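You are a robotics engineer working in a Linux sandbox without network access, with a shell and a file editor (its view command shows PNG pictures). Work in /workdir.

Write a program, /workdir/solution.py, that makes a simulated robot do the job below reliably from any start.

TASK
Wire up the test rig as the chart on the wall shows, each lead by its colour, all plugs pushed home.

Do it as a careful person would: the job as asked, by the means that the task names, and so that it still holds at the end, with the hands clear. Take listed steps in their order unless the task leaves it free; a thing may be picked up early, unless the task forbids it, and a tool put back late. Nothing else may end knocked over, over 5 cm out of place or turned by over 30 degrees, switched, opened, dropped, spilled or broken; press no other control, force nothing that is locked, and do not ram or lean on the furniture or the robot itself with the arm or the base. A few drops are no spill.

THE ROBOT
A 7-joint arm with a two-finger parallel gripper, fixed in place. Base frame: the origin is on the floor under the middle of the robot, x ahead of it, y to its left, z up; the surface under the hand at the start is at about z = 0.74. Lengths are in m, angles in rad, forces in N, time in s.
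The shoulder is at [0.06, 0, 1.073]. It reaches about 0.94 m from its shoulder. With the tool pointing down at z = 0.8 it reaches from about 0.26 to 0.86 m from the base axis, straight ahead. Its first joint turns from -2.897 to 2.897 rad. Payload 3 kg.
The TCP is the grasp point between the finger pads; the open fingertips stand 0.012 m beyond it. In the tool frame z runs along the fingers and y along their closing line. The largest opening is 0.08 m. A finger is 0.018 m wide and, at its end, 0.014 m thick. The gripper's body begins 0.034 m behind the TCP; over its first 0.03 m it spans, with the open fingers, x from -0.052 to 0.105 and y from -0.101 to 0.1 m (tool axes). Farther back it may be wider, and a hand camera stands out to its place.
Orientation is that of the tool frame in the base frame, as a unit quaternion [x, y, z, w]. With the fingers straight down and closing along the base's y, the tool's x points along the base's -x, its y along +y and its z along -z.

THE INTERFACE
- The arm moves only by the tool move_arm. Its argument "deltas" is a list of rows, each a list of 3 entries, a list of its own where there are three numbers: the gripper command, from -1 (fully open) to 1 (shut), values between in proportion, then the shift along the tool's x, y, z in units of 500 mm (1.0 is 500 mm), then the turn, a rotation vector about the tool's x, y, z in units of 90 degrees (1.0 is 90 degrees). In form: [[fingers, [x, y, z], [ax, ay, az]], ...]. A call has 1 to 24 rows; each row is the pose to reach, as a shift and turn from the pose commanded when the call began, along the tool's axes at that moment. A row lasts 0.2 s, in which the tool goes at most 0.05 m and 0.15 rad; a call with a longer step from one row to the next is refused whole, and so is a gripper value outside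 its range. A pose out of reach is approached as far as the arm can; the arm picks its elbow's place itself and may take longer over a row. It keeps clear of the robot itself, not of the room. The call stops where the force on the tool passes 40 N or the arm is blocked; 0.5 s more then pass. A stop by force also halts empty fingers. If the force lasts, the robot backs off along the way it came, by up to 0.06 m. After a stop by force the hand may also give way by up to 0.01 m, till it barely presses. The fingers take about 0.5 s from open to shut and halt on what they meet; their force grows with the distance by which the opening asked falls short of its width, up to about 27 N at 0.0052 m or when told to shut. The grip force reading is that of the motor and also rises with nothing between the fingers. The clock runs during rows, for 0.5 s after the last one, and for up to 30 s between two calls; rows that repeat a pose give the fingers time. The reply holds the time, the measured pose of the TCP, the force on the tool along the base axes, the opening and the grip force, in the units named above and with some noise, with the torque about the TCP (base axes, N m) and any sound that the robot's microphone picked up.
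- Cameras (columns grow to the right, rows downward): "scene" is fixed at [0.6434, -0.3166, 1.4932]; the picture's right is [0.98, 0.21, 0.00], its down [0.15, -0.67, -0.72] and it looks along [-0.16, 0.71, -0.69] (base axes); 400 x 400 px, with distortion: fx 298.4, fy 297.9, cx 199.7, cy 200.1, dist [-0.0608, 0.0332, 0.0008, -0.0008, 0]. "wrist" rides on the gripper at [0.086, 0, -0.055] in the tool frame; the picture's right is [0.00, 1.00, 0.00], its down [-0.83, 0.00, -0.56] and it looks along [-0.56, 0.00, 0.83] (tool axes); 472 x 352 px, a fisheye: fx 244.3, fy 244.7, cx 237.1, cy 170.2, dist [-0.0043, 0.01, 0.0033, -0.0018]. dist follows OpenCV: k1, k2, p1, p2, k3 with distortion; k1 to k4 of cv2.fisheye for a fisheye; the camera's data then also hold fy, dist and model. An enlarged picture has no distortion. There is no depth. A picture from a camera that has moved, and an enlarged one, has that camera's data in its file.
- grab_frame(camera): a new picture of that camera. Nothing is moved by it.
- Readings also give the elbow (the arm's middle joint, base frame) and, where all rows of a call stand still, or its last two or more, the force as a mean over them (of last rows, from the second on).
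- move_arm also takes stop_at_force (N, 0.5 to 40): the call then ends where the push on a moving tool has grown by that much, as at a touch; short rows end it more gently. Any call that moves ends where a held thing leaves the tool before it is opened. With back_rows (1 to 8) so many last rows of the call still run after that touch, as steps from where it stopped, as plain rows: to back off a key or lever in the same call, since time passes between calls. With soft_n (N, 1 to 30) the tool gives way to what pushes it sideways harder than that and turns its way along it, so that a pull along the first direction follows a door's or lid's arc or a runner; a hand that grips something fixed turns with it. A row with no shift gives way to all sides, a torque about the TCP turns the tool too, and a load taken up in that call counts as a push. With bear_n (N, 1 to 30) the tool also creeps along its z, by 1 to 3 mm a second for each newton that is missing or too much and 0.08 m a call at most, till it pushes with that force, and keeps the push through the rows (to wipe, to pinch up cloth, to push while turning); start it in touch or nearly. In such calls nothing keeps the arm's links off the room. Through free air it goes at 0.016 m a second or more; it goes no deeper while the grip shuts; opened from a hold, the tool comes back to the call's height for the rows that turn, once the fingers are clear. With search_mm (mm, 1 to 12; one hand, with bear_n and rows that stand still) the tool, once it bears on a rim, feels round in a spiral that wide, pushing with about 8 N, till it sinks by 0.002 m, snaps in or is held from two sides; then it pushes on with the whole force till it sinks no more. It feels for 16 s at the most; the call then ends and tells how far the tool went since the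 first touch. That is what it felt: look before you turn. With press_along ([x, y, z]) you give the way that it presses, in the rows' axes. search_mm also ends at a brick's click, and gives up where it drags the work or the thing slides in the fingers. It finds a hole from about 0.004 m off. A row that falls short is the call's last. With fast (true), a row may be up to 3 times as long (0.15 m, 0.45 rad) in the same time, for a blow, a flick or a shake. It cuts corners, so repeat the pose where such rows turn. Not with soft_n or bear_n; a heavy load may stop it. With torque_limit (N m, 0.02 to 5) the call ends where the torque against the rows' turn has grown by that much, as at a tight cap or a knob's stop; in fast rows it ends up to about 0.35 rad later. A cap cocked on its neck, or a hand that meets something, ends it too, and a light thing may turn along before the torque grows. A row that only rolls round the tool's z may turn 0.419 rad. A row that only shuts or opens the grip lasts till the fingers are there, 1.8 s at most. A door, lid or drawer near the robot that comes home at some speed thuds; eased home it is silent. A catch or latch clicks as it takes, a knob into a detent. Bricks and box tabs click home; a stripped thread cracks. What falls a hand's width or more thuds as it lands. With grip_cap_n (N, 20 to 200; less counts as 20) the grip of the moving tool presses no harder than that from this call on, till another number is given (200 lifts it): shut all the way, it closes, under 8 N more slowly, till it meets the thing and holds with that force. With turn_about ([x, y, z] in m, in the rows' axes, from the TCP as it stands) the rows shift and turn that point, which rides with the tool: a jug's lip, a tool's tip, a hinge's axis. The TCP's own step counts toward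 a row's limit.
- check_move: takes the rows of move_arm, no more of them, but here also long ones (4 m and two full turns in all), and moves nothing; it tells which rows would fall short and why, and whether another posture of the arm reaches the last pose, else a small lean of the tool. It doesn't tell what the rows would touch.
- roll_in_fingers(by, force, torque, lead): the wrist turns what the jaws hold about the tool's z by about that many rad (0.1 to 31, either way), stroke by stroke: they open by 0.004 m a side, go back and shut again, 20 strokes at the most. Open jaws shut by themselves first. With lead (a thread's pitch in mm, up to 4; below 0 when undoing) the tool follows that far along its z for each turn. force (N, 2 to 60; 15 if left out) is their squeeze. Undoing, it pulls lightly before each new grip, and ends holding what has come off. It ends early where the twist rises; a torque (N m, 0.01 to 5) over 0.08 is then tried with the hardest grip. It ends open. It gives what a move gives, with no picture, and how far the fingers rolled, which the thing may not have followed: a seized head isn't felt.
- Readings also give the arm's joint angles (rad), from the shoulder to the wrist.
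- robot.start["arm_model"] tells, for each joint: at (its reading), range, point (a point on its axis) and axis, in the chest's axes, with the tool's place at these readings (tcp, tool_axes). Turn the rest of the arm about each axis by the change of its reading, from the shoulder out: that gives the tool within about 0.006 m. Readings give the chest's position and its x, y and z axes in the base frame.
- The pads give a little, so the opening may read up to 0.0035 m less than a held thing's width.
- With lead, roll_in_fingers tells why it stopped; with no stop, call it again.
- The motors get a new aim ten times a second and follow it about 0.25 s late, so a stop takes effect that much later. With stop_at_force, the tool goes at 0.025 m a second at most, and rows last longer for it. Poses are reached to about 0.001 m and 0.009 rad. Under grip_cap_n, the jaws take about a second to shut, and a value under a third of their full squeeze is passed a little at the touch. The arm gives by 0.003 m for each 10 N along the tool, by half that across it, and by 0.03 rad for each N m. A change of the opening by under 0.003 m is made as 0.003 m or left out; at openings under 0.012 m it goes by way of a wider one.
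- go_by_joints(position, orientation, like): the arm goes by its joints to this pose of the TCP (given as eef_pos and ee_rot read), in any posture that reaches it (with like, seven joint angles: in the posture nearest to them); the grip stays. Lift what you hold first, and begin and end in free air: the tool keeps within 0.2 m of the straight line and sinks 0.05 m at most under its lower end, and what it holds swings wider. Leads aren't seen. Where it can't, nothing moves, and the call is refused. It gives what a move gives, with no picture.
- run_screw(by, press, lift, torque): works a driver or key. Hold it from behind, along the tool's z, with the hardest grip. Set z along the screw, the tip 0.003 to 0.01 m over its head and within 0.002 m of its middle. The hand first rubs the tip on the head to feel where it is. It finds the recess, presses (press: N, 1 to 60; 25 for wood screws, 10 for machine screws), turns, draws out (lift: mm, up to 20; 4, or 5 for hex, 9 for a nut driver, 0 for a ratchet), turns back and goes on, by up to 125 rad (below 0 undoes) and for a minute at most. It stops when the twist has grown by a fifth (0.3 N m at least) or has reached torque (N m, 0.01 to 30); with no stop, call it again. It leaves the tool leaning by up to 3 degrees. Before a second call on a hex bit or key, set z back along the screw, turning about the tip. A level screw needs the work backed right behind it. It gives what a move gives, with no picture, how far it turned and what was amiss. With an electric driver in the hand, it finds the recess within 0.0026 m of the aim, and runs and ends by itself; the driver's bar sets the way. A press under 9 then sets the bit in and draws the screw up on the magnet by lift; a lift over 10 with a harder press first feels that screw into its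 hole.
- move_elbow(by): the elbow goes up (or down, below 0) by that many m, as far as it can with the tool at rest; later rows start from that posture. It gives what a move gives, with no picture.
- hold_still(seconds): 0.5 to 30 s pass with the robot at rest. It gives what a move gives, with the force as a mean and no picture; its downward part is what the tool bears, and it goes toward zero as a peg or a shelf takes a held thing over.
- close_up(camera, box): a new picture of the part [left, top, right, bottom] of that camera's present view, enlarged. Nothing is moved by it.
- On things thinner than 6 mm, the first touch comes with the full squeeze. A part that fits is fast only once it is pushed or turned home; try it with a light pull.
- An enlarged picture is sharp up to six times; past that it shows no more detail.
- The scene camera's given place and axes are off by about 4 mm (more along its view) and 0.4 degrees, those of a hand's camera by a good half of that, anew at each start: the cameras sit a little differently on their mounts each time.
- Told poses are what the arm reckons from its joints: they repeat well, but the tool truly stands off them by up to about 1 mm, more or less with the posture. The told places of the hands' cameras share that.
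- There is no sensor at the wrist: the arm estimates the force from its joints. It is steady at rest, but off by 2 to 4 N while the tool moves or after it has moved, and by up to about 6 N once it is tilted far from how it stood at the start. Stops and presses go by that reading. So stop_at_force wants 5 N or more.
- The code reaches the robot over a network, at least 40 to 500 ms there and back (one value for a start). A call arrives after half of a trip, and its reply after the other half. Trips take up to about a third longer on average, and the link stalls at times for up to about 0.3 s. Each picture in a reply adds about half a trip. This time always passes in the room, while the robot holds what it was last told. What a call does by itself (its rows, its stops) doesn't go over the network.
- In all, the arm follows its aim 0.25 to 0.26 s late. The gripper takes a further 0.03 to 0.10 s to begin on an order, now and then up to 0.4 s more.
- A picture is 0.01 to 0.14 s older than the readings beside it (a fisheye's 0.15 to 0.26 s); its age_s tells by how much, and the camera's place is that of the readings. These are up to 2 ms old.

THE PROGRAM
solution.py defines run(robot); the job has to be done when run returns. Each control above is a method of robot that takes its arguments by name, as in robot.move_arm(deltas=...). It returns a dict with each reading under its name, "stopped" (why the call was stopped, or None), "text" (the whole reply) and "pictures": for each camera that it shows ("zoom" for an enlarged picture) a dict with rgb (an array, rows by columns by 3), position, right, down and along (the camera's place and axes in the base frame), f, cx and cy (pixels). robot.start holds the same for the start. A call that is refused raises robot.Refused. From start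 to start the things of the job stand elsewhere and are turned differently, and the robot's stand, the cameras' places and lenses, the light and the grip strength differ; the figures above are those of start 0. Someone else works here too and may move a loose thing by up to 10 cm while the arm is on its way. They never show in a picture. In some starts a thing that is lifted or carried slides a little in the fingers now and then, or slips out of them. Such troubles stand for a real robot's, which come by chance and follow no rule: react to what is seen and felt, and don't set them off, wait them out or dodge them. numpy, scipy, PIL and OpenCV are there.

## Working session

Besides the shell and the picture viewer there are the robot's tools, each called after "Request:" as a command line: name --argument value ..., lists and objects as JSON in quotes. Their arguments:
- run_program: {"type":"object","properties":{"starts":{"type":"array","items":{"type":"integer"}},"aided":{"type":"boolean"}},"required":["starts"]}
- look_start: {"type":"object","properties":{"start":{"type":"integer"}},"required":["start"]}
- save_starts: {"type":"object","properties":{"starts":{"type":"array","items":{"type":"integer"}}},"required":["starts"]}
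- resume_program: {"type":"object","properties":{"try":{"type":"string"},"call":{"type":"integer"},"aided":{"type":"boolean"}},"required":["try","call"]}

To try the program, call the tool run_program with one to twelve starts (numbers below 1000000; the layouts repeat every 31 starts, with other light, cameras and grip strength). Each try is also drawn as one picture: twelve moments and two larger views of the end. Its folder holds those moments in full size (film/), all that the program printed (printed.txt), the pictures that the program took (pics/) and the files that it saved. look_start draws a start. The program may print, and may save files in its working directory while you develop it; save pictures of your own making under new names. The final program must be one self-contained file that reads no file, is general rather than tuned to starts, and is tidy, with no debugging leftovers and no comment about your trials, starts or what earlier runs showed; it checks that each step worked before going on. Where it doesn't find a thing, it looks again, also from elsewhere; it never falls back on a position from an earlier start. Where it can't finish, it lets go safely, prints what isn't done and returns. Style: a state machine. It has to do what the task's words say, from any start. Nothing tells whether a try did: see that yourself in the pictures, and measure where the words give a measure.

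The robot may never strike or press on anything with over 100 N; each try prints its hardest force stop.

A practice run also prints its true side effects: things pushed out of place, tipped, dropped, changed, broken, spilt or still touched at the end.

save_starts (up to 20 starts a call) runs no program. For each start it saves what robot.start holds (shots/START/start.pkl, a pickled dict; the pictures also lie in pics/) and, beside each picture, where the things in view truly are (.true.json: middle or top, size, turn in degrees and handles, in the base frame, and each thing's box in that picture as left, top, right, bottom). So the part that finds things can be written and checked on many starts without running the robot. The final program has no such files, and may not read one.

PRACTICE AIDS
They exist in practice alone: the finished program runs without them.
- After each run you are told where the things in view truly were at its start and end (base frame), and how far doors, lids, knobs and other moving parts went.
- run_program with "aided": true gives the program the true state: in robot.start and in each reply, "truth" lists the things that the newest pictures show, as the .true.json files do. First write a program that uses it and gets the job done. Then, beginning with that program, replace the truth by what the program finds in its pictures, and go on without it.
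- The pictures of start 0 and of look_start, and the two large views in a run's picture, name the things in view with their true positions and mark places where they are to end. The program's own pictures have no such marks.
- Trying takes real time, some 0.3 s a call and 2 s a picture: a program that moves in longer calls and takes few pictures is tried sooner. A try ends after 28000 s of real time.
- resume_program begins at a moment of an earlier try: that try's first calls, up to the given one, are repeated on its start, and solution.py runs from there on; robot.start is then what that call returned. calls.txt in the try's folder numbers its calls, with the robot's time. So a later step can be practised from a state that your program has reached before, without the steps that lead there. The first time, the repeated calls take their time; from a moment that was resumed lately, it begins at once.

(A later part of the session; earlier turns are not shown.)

View /workdir/v/a.png

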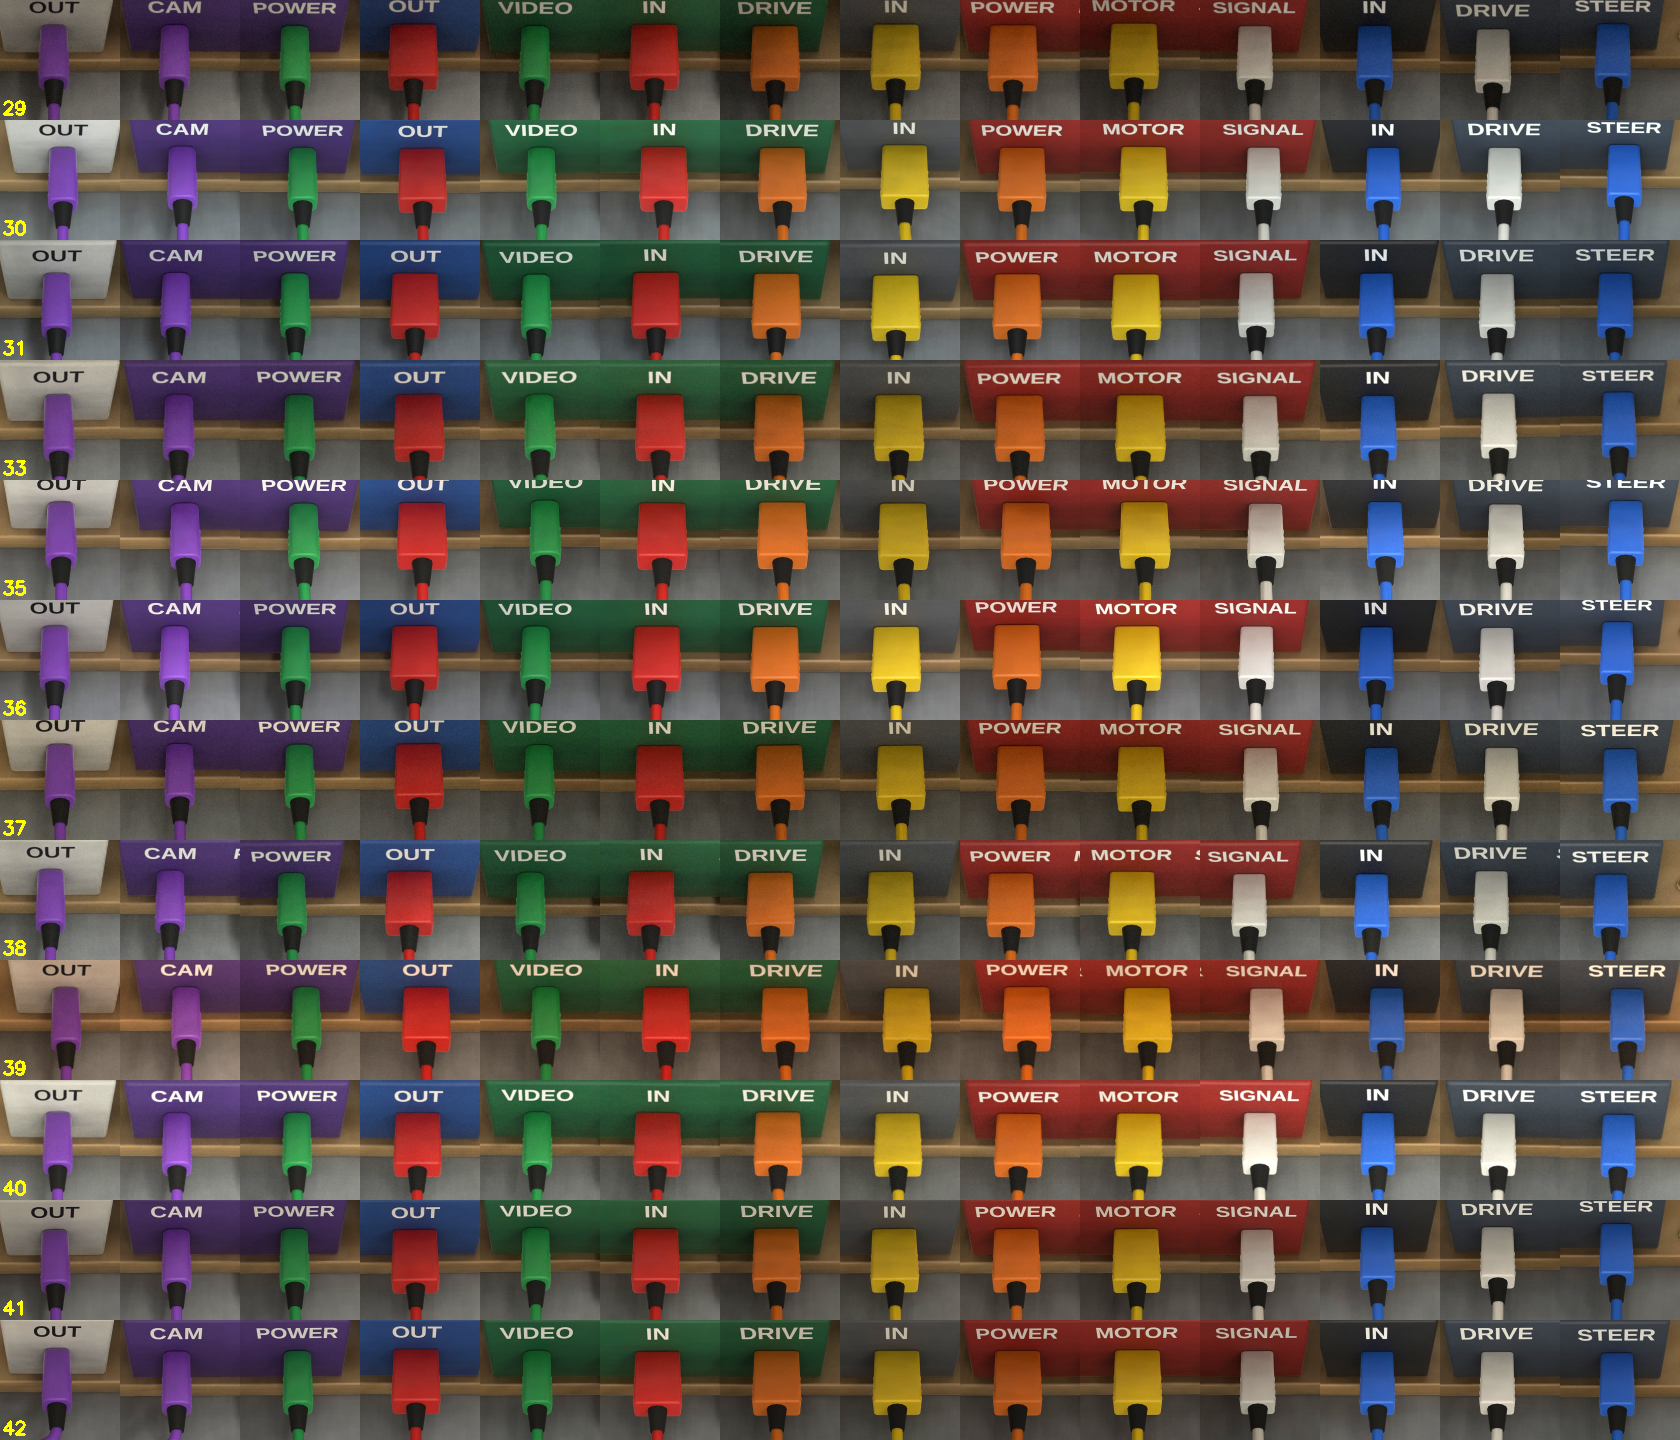

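```bash
cd /workdir && ls && wc -l src/*.py && cat build.sh && cat src/60_job.py
```

```text
build.sh
dev.py
dl.sh
ed.py
ends.py
exp
lib.py
mont.py
old
pics
pushes.py
runs
shots
solution.py
src
start0
t1.py
t10.py
t11.py
t12.py
t13.py
t14.py
t15.py
t2.py
t3.py
t4.py
t5.py
t6.py
t7.py
t8.py
t9.py
torq.py
v
  176 src/10_geometry.py
  255 src/20_pictures.py
  200 src/30_plugs.py
   72 src/35_cords.py
  181 src/40_planning.py
  107 src/45_order.py
   95 src/50_robot.py
  502 src/60_job.py
   75 src/90_debug.py
 1663 total
#!/bin/bash
cd /workdir
if [ "$1" = final ]; then cat src/[0-8]*.py > solution.py; else cat src/[0-9]*.py $1 > solution.py; fi
python3 -c "import runpy; runpy.run_path('solution.py')" && wc -l solution.py
# ---------------------------------------------------------------- the job

State = IntEnum("State", "FIND_RIG CALIBRATE FACE_RIG MEASURE_RIG READ_CHART SURVEY CHOOSE "
                         "INSPECT GRIP LIFT CARRY PUSH RELEASE WITHDRAW SET_DOWN "
                         "FREE_LEAD TAKE_CORD LAY_ASIDE TUG VERIFY PARK DONE")
MAX_SETBACKS, MAX_SEARCHES = 16, 5
CARRY_HEIGHT = 0.042


class Job:
    """The state machine. Each state is the method of its name, which returns the next state."""

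    def __init__(self, robot):
        self.robot, self.arm = robot, Arm(robot)
        self.camera = HandCamera(robot, self.arm)
        self.table_rgb = None
        self.wiring = {}             # socket: colour, as the chart has it
        self.seated = {}             # socket: the plug that is home in it
        self.leads = []              # as the last survey showed them
        self.setbacks = Counter()    # colour: tries that came to nothing
        self.stalls = Counter()      # colour: setbacks since its lead last got on
        self.moved = Counter()       # colour: times that its lead was moved by the cord
        self.pushes = Counter()      # socket: times that its plug was pushed firm
        self.searches = 0            # looks in a row that didn't show what was sought
        self.shunned = []            # grasp poses that led to nothing
        self.lead = self.plug = self.socket = self.aside = self.grasp = self.hold = self.home = None

    def run(self):
        state = State.FIND_RIG
        while state is not State.DONE:
            try:
                state = getattr(self, state.name.lower())()
            except (Stuck, self.robot.Refused) as reason:
                self.let_go()
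                if State.INSPECT <= state <= State.TUG:
                    state = self.set_back(reason)
                else:
                    print(f"Stopped in {state.name}: {reason}")
                    state = State.DONE
        self.report()

    # ------------------------------------------------------------ helpers

    def go(self, pose):
        """Travel with empty hands; after a stop, try once more higher up."""
        if not any(self.arm.move(self.arm.route(pose, height)) for height in (0.06, 0.14)):
            raise Stuck("the arm is blocked")

    def look_from(self, eye, yaw=0.0, pitch=0.0):
        self.go(self.arm.space.viewpoint(np.array(eye), yaw, pitch, self.arm.opening))

    def look_at(self, place, radius):
        """A close-up with its pixels sorted; the fingers and the seated plugs are masked."""
        view = self.camera.close_up(place, radius)
        fingers = [self.arm.pose(solid + np.sign(solid - solid.mean(0)) * 0.0005) for solid in finger_solids(self.arm.width)]
        seated = [plug.pose(part * 1.15) for plug in self.seated.values() for part in PLUG_PARTS[plug.kind][:2]]
        view.classify(self.table_rgb, norm(place - view.pose.p), fingers + seated)
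        return view

    def set_back(self, why, state=State.SURVEY):
        print(f"{self.lead.colour} lead: {why}")
        self.setbacks[self.lead.colour] += 1
        self.stalls[self.lead.colour] += 1
        return state if self.arm.opening == 0 or self.lead.colour in self.colours_to_do() else State.SURVEY

    def colours_to_do(self):
        return {colour for socket, colour in self.wiring.items()
                if socket not in self.seated and self.setbacks[colour] + self.moved[colour] < MAX_SETBACKS}

    def holding(self):
        return self.arm.width > max(self.grasp.width - 0.005, 0.001)

    def haul(self, waypoints):
        """Move what the hand holds; tells whether it arrived."""
        return self.arm.haul(waypoints, wary=bool(self.lead.under)) and self.holding()

    def pinch(self, pose):
        """Go down to a pose and shut the fingers; tells whether they hold what the grasp is for."""
        arm = self.arm
        self.shunned.append(pose)
        if arm.move([pose], GENTLE, stop_at_force=7):
            arm.settle(pose)
        if arm.pose.p[2] < pose.p[2] + 0.004:
            arm.set_fingers(0)
            if self.holding() and arm.width < self.grasp.width + 0.002:
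                return True
        self.drop()
        return False

    def drop(self):
        """Open the fingers a little and rise clear of the leads."""
        if self.arm.opening == 0:
            self.arm.set_fingers(max(self.arm.width + 0.007, 0.013))
        self.arm.move([self.arm.pose.shifted(z=0.045)], CARRYING)

    def check_hold(self):
        """Look how the plug sits in the fingers; returns the view if it can be pushed in so."""
        hand = self.arm.pose
        expected = self.plug._replace(pose=hand * self.hold)
        view = self.look_at(expected.pose((0.008, 0, 0)), 0.028)
        guesses = [expected._replace(pose=expected.pose.varied([x, 0, 0, 0, tilt, 0]))
                   for x, tilt in ((0, 0), (-0.005, 0), (0.005, 0), (0, -0.25), (0, 0.25))]
        plug = fit_plug([view], guesses[:1], GRIPPED)
        if plug.match < 0.8:
            plug = fit_plug([view], guesses, GRIPPED)
        if plug.match < 0.55:
            return None
        self.hold = hand.inverse() * plug.pose
        at_home = home_pose(self.socket) * self.hold.inverse()
        space = self.arm.space
        fits = space.clearance(at_home, self.arm.width) > 0.0005 and space.spare_reach(at_home) > -0.005
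        return view if fits and abs(self.arm.width - self.grasp.width + 0.0008) < 0.0013 else None

    def in_socket(self):
        return norm(self.plug.pose.p - home_pose(self.socket).p) < 0.008

    def check_seat(self, look_first=False):
        """Look whether the socket's plug is home; if it isn't, returns the state that sees to it.

        The more often a plug has been pushed, the likelier it is that a gap is an error of sight.
        """
        socket = self.socket
        home = Plug(self.wiring[socket], socket.kind, home_pose(socket), np.inf)
        guesses = [home._replace(pose=home.pose.shifted(x=x)) for x in (0, -0.004)]
        seen = []
        for aside in [None] * look_first + [0, 0.04, -0.04]:
            if aside is not None:
                self.look_from((-0.09, socket.y + aside, 0.14))
            seen.append(fit_plug([self.look_at(home.pose.p, 0.03)], guesses, SEATED, 0.003))
            if seen[-1].match > 0.5 and home.pose.p[0] - seen[-1].pose.p[0] < 0.0006 * (1 + min(self.pushes[socket], 3)):
                self.seated[socket] = home
                return None
        self.seated.pop(socket, None)
        self.plug = max(seen, key=lambda plug: plug.match)
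        return self.set_back("a plug isn't home", State.INSPECT if self.plug.match > 0.5 else State.SURVEY)

    def moves(self):
        loose = [lead for lead in self.leads if lead.colour in self.colours_to_do() and not self.seated.keys() & lead.sockets]
        fixed = [lead.cord for lead in self.leads if all(lead is not other for other in loose)]
        return rank_moves(loose, fixed, self.moved)

    def aside_pose(self, grasp):
        """Where the hand lets go of the cord's middle. The side of the lead that is up stays up."""
        cord = self.lead.cord
        bend = wrap(bearing(cord[MIDDLE + 5] - cord[MIDDLE]) - bearing(cord[MIDDLE] - cord[MIDDLE - 5]))
        leg = min(HALF_LEAD - 0.022, *(norm(plug.pose.p - grasp.pose.p) + 0.02 for plug in self.lead.ends))
        return Pose((ASIDE_X - leg, self.aside, FINGER_END + 0.002), attitude(-np.copysign(np.pi / 2, bend) - grasp.hold.yaw))

    def free_place(self):
        """A hand pose that lays the held plug on a bare part of the table, facing the rig if it can."""
        held, lead = self.arm.pose * self.hold, self.lead
        cord = lead.cord if norm(lead.cord[0] - cord_end(self.plug)) > norm(lead.cord[-1] - cord_end(self.plug)) else lead.cord[::-1]
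        partner, origin = plug_places(cord)
        outward = 1 if self.socket == lead.sockets[0] else -1
        places = np.array(list(product(np.arange(-0.26, -0.075, 0.01), np.arange(-0.39, 0.395, 0.01))))
        costs = (sum(crowding(places, other.cord) for other in self.leads if other is not lead)
                 + crowding(places, cord[:MIDDLE]) + 3 * norm(places - held.p[:2], axis=1)
                 + 2 * ramp(norm(places - origin, axis=1), 0.04, 0.02) + 9 * ramp(norm(places - partner, axis=1), 0.22, 0.4)
                 + ramp(outward * (places[:, 1] - partner[1]), 0.04, 0))
        for x, y in places[np.argsort(costs)]:
            yaw = np.sign(y - partner[1]) * ramp(partner[0] - x, 0.05, 0.2)
            pose = Pose((x, y, 0), attitude(yaw)) * self.hold.inverse()
            pose = Pose(pose.p, attitude(pose.yaw, np.clip(pose.pitch, -0.2, 0.55)))
            corners = np.vstack([*finger_solids(self.arm.width), self.hold(np.vstack(PLUG_PARTS[self.plug.kind]))])
            pose = pose.shifted(z=0.0012 - pose(corners)[:, 2].min())
            if self.arm.space.allows(pose, self.arm.width + 0.008, 0.001):
                return pose
        raise Stuck("no place to lay the plug down")

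    def let_go(self):
        """Lower what the hand holds, open it and raise it."""
        if self.arm.opening == 0:
            self.arm.move([self.arm.pose.shifted(z=0.017 - self.arm.pose.p[2])], GENTLE, stop_at_force=6)
        self.drop()
        self.arm.move([self.arm.pose.shifted(z=max(0.15 - self.arm.pose.p[2], 0))])

    def report(self):
        missing = [f"{colour} plug into socket {SOCKETS.index(socket) + 1} from the left"
                   for socket, colour in self.wiring.items() if socket not in self.seated]
        if not self.wiring:
            print("Not done: no lead is plugged in.")
        elif missing:
            print("Not done: " + "; ".join(missing) + ".")
        else:
            print("All plugs are home.")

    # ------------------------------------------------------------ states

    def find_rig(self):
        """Find the rig roughly with either camera, turning the hand to look round."""
        start = self.arm.pose
        for turn in (0.7, -0.7, 1.4, 0):
            scene = View(self.robot.grab_frame(camera="scene")["pictures"]["scene"])
            rig = find_rig(scene) or find_rig(self.camera.whole())
            if rig:
                self.arm.set_rig(rig)
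                return State.CALIBRATE
            self.arm.move([Pose(start.p, attitude(start.yaw + turn))])
        raise Stuck("the rig isn't to be seen")

    def calibrate(self):
        """Learn the table's colour, and from the fingers how the hand camera sits on its mount."""
        errors, colours = [], []
        for y, opening in ((0.0, 0.06), (0.0, 0.045), (0.1, 0.05), (-0.1, 0.035), (0.2, 0.07), (-0.2, 0.055)):
            self.look_from((-0.3, y, 0.22))
            self.arm.set_fingers(opening)
            view = self.camera.whole()
            table = points(np.linspace(-0.3, -0.03, 30)[:, None], y + np.linspace(-0.2, 0.2, 40), 0)
            colours.append(np.median(view.at(view.rgb, table)[view.shows(table)], 0))
            view = self.camera.close_up(self.arm.pose.p, opening / 2 + 0.022)
            view.pose = self.arm.pose.inverse() * view.pose
            error = find_mount_error(view, self.arm.width)
            if error is None:
                continue
            errors.append(error)
            alike = [other for other in errors if norm(other - error) < 0.0012]
            if len(alike) > 1:
                self.camera.mount_error, self.table_rgb = np.mean(alike, 0), np.mean(colours, 0)
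                return State.FACE_RIG
        raise Stuck("the hand camera doesn't show the fingers")

    def face_rig(self):
        """Find the rig again from straight in front, where no unit hides another."""
        for y in (0, 0.08, -0.08):
            self.look_from((-0.26, y + 0.03 * self.searches, 0.3), pitch=0.15)
            view = self.camera.whole()
            view.pose = self.arm.rig * view.pose
            rig = find_rig(view)
            if rig:
                self.arm.set_rig(rig)
                return State.MEASURE_RIG
        raise Stuck("the rig isn't to be seen from in front")

    def measure_rig(self):
        """Sight the sockets from close by and fit the rig's pose to them."""
        rig, views = self.arm.rig, []
        self.arm.opening = MAX_OPENING
        for index, aside in ((1, 0), (3, 0), (5, 0.06), (6, -0.06), (7, -0.04), (9, 0.03), (11, 0), (12, 0)):
            y = SOCKETS[index].y
            self.look_from((-0.16, y + aside, 0.14), pitch=0.3)
            view = self.camera.close_up((0, y, SOCKET_HEIGHT), 0.06)
            views.append((y, view, rig * view.pose))
        for doubt in (0.015, 0.0035):
            sightings = []
            for y, view, in_base in views:
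                view.pose = rig.inverse() * in_base
                places = {socket: find_socket(view, socket, doubt) for socket in SOCKETS if abs(socket.y - y) < 0.045}
                sightings += [(socket, in_base.p, rig(place)) for socket, place in places.items() if place is not None]
            rig, agreeing = fit_rig(rig, sightings) if sightings else (rig, ())
        if len(agreeing) >= 7:
            self.arm.set_rig(rig)
            self.searches = 0
            return State.READ_CHART
        self.searches += 1
        if self.searches > 2:
            raise Stuck("the sockets aren't to be seen")
        return State.FACE_RIG

    def read_chart(self):
        """Read the chart till two readings from different places agree."""
        readings = []
        for eye in ((-0.2, 0.04, 0.33), (-0.2, -0.04, 0.35), (-0.17, -0.1, 0.33), (-0.17, 0.1, 0.37), (-0.22, 0, 0.3)):
            self.look_from(eye, pitch=0.8)
            wiring = read_chart([self.camera.close_up((WALL, y, 0.27), 0.2) for y in (0.14, -0.14)])
            if wiring and wiring in readings:
                self.wiring = wiring
                return State.SURVEY
            readings.append(wiring)
        raise Stuck("the chart can't be read")

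    def survey(self):
        """Find the plugs from above, trace the cords and see which lead lies on which."""
        wanted = self.colours_to_do()
        if not wanted or self.searches > MAX_SEARCHES or "pop" in self.arm.sounds:
            return State.VERIFY
        self.arm.opening = MAX_OPENING
        kinds = {colour: socket.kind for socket, colour in self.wiring.items()}
        found, paints = [], dict.fromkeys(kinds, 0)
        self.look_from((-0.17, 0, 0.38), pitch=-0.3)
        for closer, y in product(range(1 + bool(self.searches)), (0.3, 0, -0.3)):
            if closer:
                self.look_from((*(-0.17, y) + (0.04, 0.08) * heading(2 * self.searches), 0.33), pitch=-0.45)
            middle = np.array([-0.17, y, 0])
            view = self.look_at(middle, 0.19)
            for colour in kinds:
                paints[colour] = np.maximum(paints[colour], view.at(view.paint[colour] * view.before_rig, MAP))
            for colour in sorted(wanted):
                found += find_plugs(view, colour, kinds[colour], middle, 0.19)
        plugs, self.leads = distinct([*self.seated.values(), *found]), []
        for colour in kinds:
            own = [plug for plug in plugs if plug.colour == colour]
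            if own:
                self.leads.append(find_lead(paints, [socket for socket in SOCKETS if self.wiring[socket] == colour], own))
        for upper, lower in permutations(self.leads, 2):
            if lies_on(paints, upper, lower):
                lower.under.add(upper.colour)
        unseen = wanted - {lead.colour for lead in self.leads}
        self.searches = self.searches + 1 if unseen == wanted or (unseen and not self.searches) else 0
        return State.SURVEY if self.searches else State.CHOOSE

    def choose(self):
        """Finish a lead that is begun, or else make the move that leaves the least to do."""
        begun = [lead for lead in self.leads if lead.colour in self.colours_to_do() and self.seated.keys() & lead.sockets]
        if begun:
            self.lead, self.aside = min(begun, key=lambda lead: self.setbacks[lead.colour] // 3), None
            self.plug, (self.socket,) = self.lead.ends[1], set(self.lead.sockets) - set(self.seated)
        else:
            _, self.lead, self.aside = min(self.moves(), key=lambda move: move[0] + 0.1 * self.setbacks[move[1].colour])
            places = np.array([plug.pose.p[:2] for plug in self.lead.ends])
            _, index, self.socket, _ = first_plug(places, self.lead.sockets)
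            self.plug = self.lead.ends[index]
        if self.aside is not None:
            return State.TAKE_CORD
        return State.FREE_LEAD if self.stalls[self.lead.colour] % 3 == 2 else State.INSPECT

    def inspect(self):
        """Look at the plug from close by, from three sides if it lies among others, and plan the grasp."""
        plug, space = self.plug, self.arm.space
        yaw = np.clip(plug.pose.yaw, -1.6, 1.6)
        around = Pose(plug.pose.p, attitude(yaw))
        self.look_from(around((-0.035, 0, 0.15)), yaw, -0.1)
        views = [self.look_at(plug.pose.p, 0.045)]
        if not self.in_socket():
            plugs = [other for other in find_plugs(views[0], plug.colour, plug.kind, plug.pose.p, 0.035)
                     if norm(other.pose.p - plug.pose.p) < (0.015 if plug.match > 0.62 else 0.04)]
            if not plugs:
                return self.set_back("the plug isn't where it was seen")
            plug = max(plugs, key=lambda other: other.match - 15 * norm(other.pose.p - plug.pose.p))
        clutter = find_clutter(views, plug)
        plain = plug.match > 0.85 and abs(plug.pose.roll) < 0.1 and clutter_cost(clutter, 0, -0.002, 0, 0.015, 0) < 3
        if not plain or self.stalls[plug.colour]:
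            for side in (-1, 1):
                self.look_from(around((-0.05 + 0.03 * side, 0.075 * side, 0.135)), yaw, -0.1)
                views.append(self.look_at(plug.pose.p, 0.045))
            plug = fit_plug(views, resting_guesses(plug), ANYHOW)
            clutter = find_clutter(views, plug)
            if plug.match < 0.5:
                return self.set_back("the plug doesn't show clearly")
        self.plug = plug
        self.grasp = plan_grasp(space, plug, self.socket, with_seated(clutter, plug, self.seated.values()), self.shunned)
        if self.grasp and self.grasp.cost < 50 + 15 * self.setbacks[plug.colour]:
            return State.GRIP
        return self.set_back("the fingers can't get at the plug", State.FREE_LEAD)

    def grip(self):
        """Look once more from just above the plug, then go down and shut the fingers on it."""
        arm, pose = self.arm, self.grasp.pose
        arm.opening = self.grasp.opening
        self.go(pose.shifted(z=0.03))
        seen = fit_plug([self.look_at(self.plug.pose.p, 0.03)], [self.plug], LYING)
        ahead, aside, _ = self.plug.pose.inverse()(seen.pose.p)
        if seen.match < 0.4 or abs(ahead) > 0.006 or abs(aside) > 0.004 or seen.pose.angle_to(self.plug.pose) > 0.15:
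            return self.set_back("the plug has moved")
        if not self.pinch(pose * Pose((0, aside, 0))):
            return self.set_back("the fingers didn't get the plug alone")
        self.hold = self.grasp.hold.shifted(*(pose.p - arm.pose.p) @ pose.R * (1, 0, 1))
        if not self.in_socket():
            return State.LIFT
        self.home = arm.pose.shifted(x=-BODY_HALF - self.plug.pose.p[0])
        return State.PUSH

    def lift(self):
        """Raise the plug, backing it out from under a cord that crosses its tip, and look how it is held."""
        pose, tip = self.arm.pose, self.plug.pose([(BODY_HALF + 0.004, 0, 0)])[:, :2]
        if any(distances(tip, lead.cord)[0] < 0.014 for lead in self.leads if lead is not self.lead):
            pose = pose.shifted(*-0.02 * heading(np.clip(self.plug.pose.yaw, -1.5, 1.5)))
        up = pose.shifted(z=CARRY_HEIGHT - (pose * self.hold).p[2])
        if self.haul([pose.shifted(z=0.008), up.shifted(x=min(-0.04 - up.p[0], 0))]) and self.check_hold():
            return State.CARRY
        return self.set_back("the plug didn't come up in good order", State.SET_DOWN)

    def carry(self):
        """Bring the plug in front of its socket, where one picture shows both."""
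        arm = self.arm
        before = home_pose(self.socket).shifted(x=-0.019 - self.plug.kind.tip_length) * self.hold.inverse()
        above = before.shifted(z=CARRY_HEIGHT - SOCKET_HEIGHT)
        arrived = self.haul(arm.route(above, above.p[2])) and arm.haul([before], wary=True) and self.holding()
        view = self.check_hold() if arrived else None
        if not view:
            return self.set_back("the plug didn't get to the socket in good order", State.SET_DOWN)
        hole, place = home_pose(self.socket), find_socket(view, self.socket, 0.0025)
        if place is not None:
            hole = hole.shifted(y=place[1] - self.socket.y, z=0.5 * (place[2] - SOCKET_HEIGHT))
        home = hole * self.hold.inverse()
        self.home = arm.space.lean(home.shifted(x=PUSH_BEYOND), hole((BODY_HALF + 0.005, 0, 0))) * home
        arm.settle(self.home.shifted(x=-self.plug.kind.tip_length - 0.003))
        return State.PUSH if self.holding() else self.set_back("the plug slipped out", State.WITHDRAW)

    def push(self):
        """Push the plug straight in till it snaps and stands firm."""
        arm, home = self.arm, self.home
        free = arm.force[0]
        arm.sounds.discard("snap")
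        going = arm.move([home.shifted(x=PUSH_BEYOND)], CREEPING, stop_at_force=28)
        if not going and "snap" not in arm.sounds and arm.pose.p[0] > home.p[0] - 0.005:
            going = arm.move([home.shifted(x=PUSH_BEYOND)], CREEPING, stop_at_force=36)
        for _ in range(5):
            if not going or free - arm.force[0] > (20 if "snap" in arm.sounds else 32) or arm.pose.p[0] > home.p[0] + 0.004:
                break
            going = arm.move([arm.pose.shifted(x=0.0015)], CREEPING)
        short = home.p[0] - arm.pose.p[0]
        arm.move([arm.pose.shifted(x=-max(free - arm.force[0] - 5, 0) / ARM_STIFFNESS)])
        if "snap" in arm.sounds or (self.holding() and short < (0.002 if self.in_socket() else 0.001)):
            self.pushes[self.socket] += 1
            return State.RELEASE
        return self.set_back("the plug didn't go in", State.WITHDRAW)

    def release(self):
        """Let go of the plug, rise and look whether it is home."""
        arm = self.arm
        arm.set_fingers(self.grasp.width + 0.006)
        arm.move([arm.pose.shifted(x=-0.002, z=0.012), arm.pose.shifted(x=-0.01, z=0.04)], CARRYING)
        self.stalls[self.plug.colour], self.shunned = 0, []
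        return self.check_seat(look_first=True) or State.SURVEY

    def withdraw(self):
        """Draw a plug that didn't go in back from the socket."""
        self.arm.move([self.arm.pose.shifted(x=-0.025)], GENTLE)
        return State.SET_DOWN

    def set_down(self):
        """Lay the held plug on a bare part of the table; if its cord is caught, lay it where it is."""
        arm = self.arm
        if self.holding():
            pose = self.free_place()
            above = pose.shifted(z=CARRY_HEIGHT - 0.006)
            arm.haul(arm.route(above, above.p[2]), wary=True)
            arm.move([arm.pose.shifted(z=pose.p[2] - arm.pose.p[2])], GENTLE, stop_at_force=7)
        self.drop()
        return State.SURVEY

    def free_lead(self):
        """Decide how to get at an awkward plug: lay its whole lead aside or tug it out by its cord."""
        moves = [(cost, y) for cost, lead, y in self.moves() if lead is self.lead and y is not None and cost < FORBIDDEN]
        self.aside = min(moves)[1] if moves else None
        return State.TAKE_CORD

    def take_cord(self):
        """Pinch the cord where it lies free: in its middle to lay the lead aside, or else near the plug."""
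        lead, space = self.lead, self.arm.space
        if self.aside is not None:
            best, spread = MIDDLE, 3
        else:
            nearer_start = norm(lead.cord[0] - cord_end(self.plug)) < norm(lead.cord[-1] - cord_end(self.plug))
            best, spread = (1 if nearer_start else LINKS - 1), 10
        links = {link: 30 * abs(link - best) / spread for link in range(1, LINKS) if abs(link - best) <= spread}
        place = np.r_[lead.cord[list(links)].mean(0), 0]
        self.look_from(place + (-0.02, 0, 0.2), pitch=-0.2)
        grasps = plan_cord_grasps(space, self.look_at(place, 0.07), lead, links, self.shunned)
        if self.aside is not None:
            grasps = [grasp for grasp in grasps if space.allows(self.aside_pose(grasp), grasp.opening, 0)]
            if not grasps or grasps[0].cost > 50:
                self.aside = None
                return self.set_back("the fingers can't get at the cord's middle", State.TAKE_CORD)
        if not grasps:
            return self.set_back("the fingers can't get at the cord")
        self.grasp = grasps[0]
        self.arm.opening = self.grasp.opening
        self.go(self.grasp.pose.shifted(z=0.03))
        self.moved[lead.colour] += 1
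        if not self.pinch(self.grasp.pose):
            return self.set_back("the fingers didn't get the cord alone")
        self.stalls[lead.colour] = 0
        return State.TUG if self.aside is None else State.LAY_ASIDE

    def lay_aside(self):
        """Tow the lead to the table's front edge and lay it out there, its plugs facing the rig."""
        arm = self.arm
        tips = np.mean([plug.pose((BODY_HALF, 0, 0))[:2] for plug in self.lead.ends], 0)
        way = [arm.space.within_reach(pose) for pose in towing(arm.pose, tips, self.aside_pose(self.grasp))]
        if not self.haul(way):
            self.set_back("it didn't come away freely")
            if self.holding():
                arm.haul([arm.pose.shifted(z=0.025 - arm.pose.p[2])], wary=True)
        self.drop()
        return State.SURVEY

    def tug(self):
        """Draw the plug back by its cord, out of whatever it lies in."""
        pose, plug = self.arm.pose, self.plug
        self.hold = pose.inverse() * Pose((*plug.pose.p[:2], plug.kind.body[1] / 2), attitude(plug.pose.yaw))
        self.arm.haul([pose.shifted(z=0.008), pose.shifted(*-0.03 * heading(plug.pose.yaw), 0.015)], wary=True)
        return State.SET_DOWN

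    def verify(self):
        """Look along the row once more; a plug that has come out is taken up again."""
        self.arm.opening = MAX_OPENING
        for socket in sorted(self.seated):
            self.socket, self.lead = socket, next(lead for lead in self.leads if socket in lead.sockets)
            remedy = self.check_seat()
            if remedy:
                return remedy
        self.arm.sounds.clear()
        return State.SURVEY if self.colours_to_do() and self.searches <= MAX_SEARCHES else State.PARK

    def park(self):
        self.go(Pose((-0.25, 0, 0.25)))
        return State.DONE


def run(robot):
    Job(robot).run()
```

```bash
cd /workdir && cat src/40_planning.py
```

```text
# ---------------------------------------------------------------- planning

# hold is the pose in the hand of what it takes.
Grasp = namedtuple("Grasp", "pose opening width hold cost")
PUSH_BEYOND = 0.006
TOW_SLOPE = 0.8


def finger_solids(opening):
    """The corners of the two fingers, in the hand frame."""
    levels = ((-FINGER_END, FINGER_THICKNESS), (0.004, FINGER_THICKNESS), (0.024, 0.024), (0.034, 0.026))
    return [np.vstack([box((-FINGER_HALF, side * opening / 2, z), (FINGER_HALF, side * (opening / 2 + thickness), z))[::2]
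                       for z, thickness in levels]) for side in (-1, 1)]


HAND_POINTS = np.vstack([
    points([[-0.017], [0.017], [-0.028], [0.028]], np.linspace(-0.101, 0.101, 13),
           [[0.034], [0.034], [0.1], [0.1]]).reshape(-1, 3),                            # body
    points([[-0.0964], [-0.11]], [-0.013, 0.013], [[0.048], [0.069]]).reshape(-1, 3),   # camera
    points(0.052, [-0.018, 0, 0.018], [[0.041], [0.08]]).reshape(-1, 3),                # box on the far side
    box((-0.05, -0.05, 0.2), (0.05, 0.05, 0.29))])                                      # wrist


class Workspace:
    """Where the hand can go, in the rig frame."""

    def __init__(self, rig):
        self.shoulder = rig.inverse()(SHOULDER)

    def swing(self, pose):
        return wrap(pose.yaw - bearing(pose.p - self.shoulder))

    def spare_reach(self, pose):
        x, y, z = pose.inverse()(self.shoulder)
        return ARM_LENGTH - np.hypot(z - WRIST_ABOVE, np.hypot(x, y) - WRIST_ASIDE)

    @staticmethod
    def clearance(pose, opening):
        places = pose(np.vstack([HAND_POINTS, *finger_solids(opening)]))[:, None]
        low, high = np.array(FIXTURES).transpose(1, 0, 2)
        return np.maximum(low - places, places - high).max(2).min()

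    def allows(self, pose, opening, margin):
        return (SWING_RANGE[0] < self.swing(pose) < SWING_RANGE[1] and self.spare_reach(pose) > 0
                and norm((pose.p - self.shoulder)[:2]) > NEAREST and self.clearance(pose, opening) > margin)

    def within_reach(self, pose):
        """The pose, drawn in towards the robot as far as need be."""
        return pose.shifted(*heading(bearing(pose.p - self.shoulder)) * min(1.1 * self.spare_reach(pose), 0))

    def lean(self, pose, pivot):
        """The least tilt about a pivot, 0.07 rad at most, that brings a pose within reach."""
        axis = np.cross(pose.R[:, 2], self.shoulder - pivot) * (1, 1, 0)
        for angle in np.linspace(0, 0.07, 15):
            tilt = Pose(pivot, Rotation.from_rotvec(angle * axis / norm(axis)).as_matrix()) * Pose(-pivot)
            if self.spare_reach(tilt * pose) > 0:
                break
        return tilt

    def steps(self, start, goal, stride):
        """Poses from start to goal; the hand turns the way that its wrist allows."""
        first, last = (np.r_[pose.p, bearing(pose.p - self.shoulder) + self.swing(pose), pose.pitch, pose.roll]
                       for pose in (start, goal))
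        count = int(max(norm((last - first)[:3]) / stride, norm((last - first)[3:]) / 0.125)) + 1
        return [Pose(row[:3], attitude(*row[3:])) for row in np.linspace(first, last, count + 1)[1:]]

    def route(self, start, goal, opening, height):
        """Waypoints that rise to a height, cross clear of the fixtures and come down on the goal."""
        best, most = None, -np.inf
        for rise, back in product((0, 0.03, 0.07), (0, 0.06, 0.12)):
            up, over = (pose.shifted(z=max(height + rise - pose.p[2], 0)) for pose in (start, goal))
            way = [up, up.shifted(x=-back), over.shifted(x=-back), over] if back else [up, over]
            room = min(self.clearance(pose, opening) for a, b in zip(way, way[1:]) for pose in self.steps(a, b, 0.02))
            if room > most + 0.001:
                best, most = way, room
            if room > 0.008:
                break
        return best + [goal]

    def viewpoint(self, eye, yaw, pitch, opening):
        """A hand pose, turned nearly as asked, that has the camera at or near a place."""
        towards = (self.shoulder - eye) / norm(self.shoulder - eye)
        options = product(np.arange(0, 0.3, 0.015), (0, 0.02, 0.05), (1, 0.7, 0.4, 0), (0, 0.15, 0.3))
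        for nearer, higher, share, lean in sorted(options, key=lambda o: 25 * (o[0] + o[1]) + abs(yaw) * (1 - o[2]) + o[3]):
            turn = attitude(yaw * share, pitch + lean)
            pose = Pose(eye + nearer * towards - turn @ CAMERA_IN_HAND, turn).shifted(z=higher)
            if pose.p[2] > 0.05 and self.allows(pose, opening, 0.008):
                return pose
        raise Stuck("no place to look from")


def clutter_cost(clutter, turn, along, width, gap, floor):
    """How much lies on a plug or where the fingers come down and close, in weighted square millimetres."""
    def count(cells, margin):
        x, y = (cells @ attitude(turn)[:2, :2]).T
        return np.sum((np.abs(x - along) < FINGER_HALF + margin) & (np.abs(y) > width / 2 + 0.0015)
                      & (np.abs(y) < width / 2 + gap + FINGER_THICKNESS + margin))
    flat = count(clutter.flat, 0.001) if floor < CORD_THICKNESS else 0
    return 0.6 * flat + 0.6 * count(clutter.high, 0.0) + 2 * count(clutter.thick, 0.001)


def shunning(pose, shunned):
    """The cost of a hand pose for being like those that led to nothing."""
    return sum(25 * ramp(norm(pose.p - other.p) + 0.02 * pose.angle_to(other), 0.010, 0.002) for other in shunned)


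def plan_grasp(space, plug, socket, clutter, shunned):
    """The best way to take a plug so that it can be pushed into its socket, or None."""
    width, height, _ = plug.kind.body
    if abs(np.cos(plug.pose.roll)) < 0.7 and width > height:
        return None
    level = Pose((*plug.pose.p[:2], 0), attitude(plug.pose.yaw))
    rest = Pose((0, 0, plug.pose.p[2]), attitude(0, plug.pose.pitch))
    flank = rest(points(np.arange(-0.0115, 0.012, 0.001)[:, None], 0, np.arange(0.0005 - height / 2, height / 2, 0.001)))
    lowest = max(0.0015, plug.pose.p[2] - 0.006)
    pushed = home_pose(socket).shifted(x=PUSH_BEYOND)
    options = []
    for pitch, floor, along in product(np.radians([-12, -6, 0, 6, 12, 18, 24, 29, 32]),
                                       {lowest, max(lowest, CORD_THICKNESS + 0.0006)}, np.linspace(-0.010, 0, 6)):
        tips = Pose((along, 0, floor + FINGER_HALF * abs(np.sin(pitch))), attitude(0, pitch))
        hand = tips * Pose((0, 0, FINGER_END))
        touch = tips.inverse()(flank)
        area = np.sum((np.abs(touch[..., 0]) < FINGER_HALF) & (touch[..., 2] > 0))
        hold = hand.inverse() * rest
        short = max(-space.spare_reach(pushed * hold.inverse()), 0)
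        room = min(space.clearance(home_pose(socket) * Pose(R=attitude(0, slip)) * hold.inverse(), width) for slip in (0, -0.06))
        if area < 50 or short > 0.008 or room < 0.0015:
            continue
        cost = 900 / area + 250 * abs(along + 0.002) + 2000 * short + 10 * max(hold.pitch, 0)
        for turn, gap in product(np.radians([0, 12, 24, 36]), (0.004, 0.003, 0.002)):
            spread = gap + BODY_HALF * np.sin(turn)
            back = -np.copysign(turn, plug.pose.yaw)
            options.append((cost + 50 * turn + (0.0055 / gap) ** 2 + clutter_cost(clutter, back, along, width, spread, floor),
                            level * Pose(R=attitude(back)) * hand, hold, width + 2 * spread))
    best = None
    for cost, pose, hold, opening in sorted(options, key=lambda option: option[0]):
        if best and cost >= best.cost:
            break
        cost += shunning(pose, shunned)
        if (not best or cost < best.cost) and space.allows(pose, opening, 0.0012):
            best = Grasp(pose, opening, width, hold, cost)
    return best


def plan_cord_grasps(space, view, lead, links, shunned):
    """The ways to pinch a cord that a close-up shows, best first; links gives each choice of link its cost.

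    The x axis of the hold runs along the cord, from the lead's first end to its second.
    """
    across = np.linspace(-0.010, 0.010, 41)
    fingertips = points(np.arange(-0.010, 0.0105, 0.001)[:, None], np.r_[-22:-4, 5:23] * 0.001, 0)
    grasps = []
    for link, cost in links.items():
        cord = Pose((*lead.cord[link], CORD_THICKNESS / 2), attitude(bearing(lead.cord[link + 1] - lead.cord[link - 1])))
        profile = view.at(view.paint[lead.colour], cord(points([[-0.003], [0], [0.003]], across, 0))).mean(0)
        if profile.max() < 0.6:
            continue
        cord = cord * Pose((0, np.average(across, weights=profile ** 2), 0))
        cost += 0.5 * view.at(np.maximum(view.things > 0.5, view.hidden), cord(fingertips), 1.0).sum()
        overhang = TABLE_FRONT - cord.p[0]
        droop = 0.3 * overhang if overhang > 0.03 else 0
        opening = 0.014 + droop / 2
        for flip in (0, np.pi):
            pose = Pose((*cord.p[:2], FINGER_END + 0.0008 - droop), attitude(cord.yaw + flip))
            if space.allows(pose, opening, 0.0005):
                grasps.append(Grasp(pose, opening, CORD_THICKNESS, pose.inverse() * cord,
                                    cost + abs(space.swing(pose)) + shunning(pose, shunned)))
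    return sorted(grasps, key=lambda grasp: grasp.cost)


def towing(start, tips, goal):
    """The way that tows a lead by its middle, its plugs trailing on their tips, till they lie ahead of the goal."""
    def arc(pose, pivot):
        return [pose.shifted(*(pivot - pose.p[:2]) * (1 - np.cos(angle)), HALF_LEAD * np.sin(angle))
                for angle in np.linspace(0, TOW_SLOPE, 4)]
    target = goal.p[:2] + (HALF_LEAD - 0.005, 0)
    up, down = arc(start, tips), arc(goal, target)[::-1]
    ahead = HALF_LEAD * np.cos(TOW_SLOPE) * heading(bearing(np.minimum(target - tips, (-0.02, np.inf))))
    return up + [Pose((*place + ahead, down[0].p[2]), goal.R) for place in (tips, target)] + down
```

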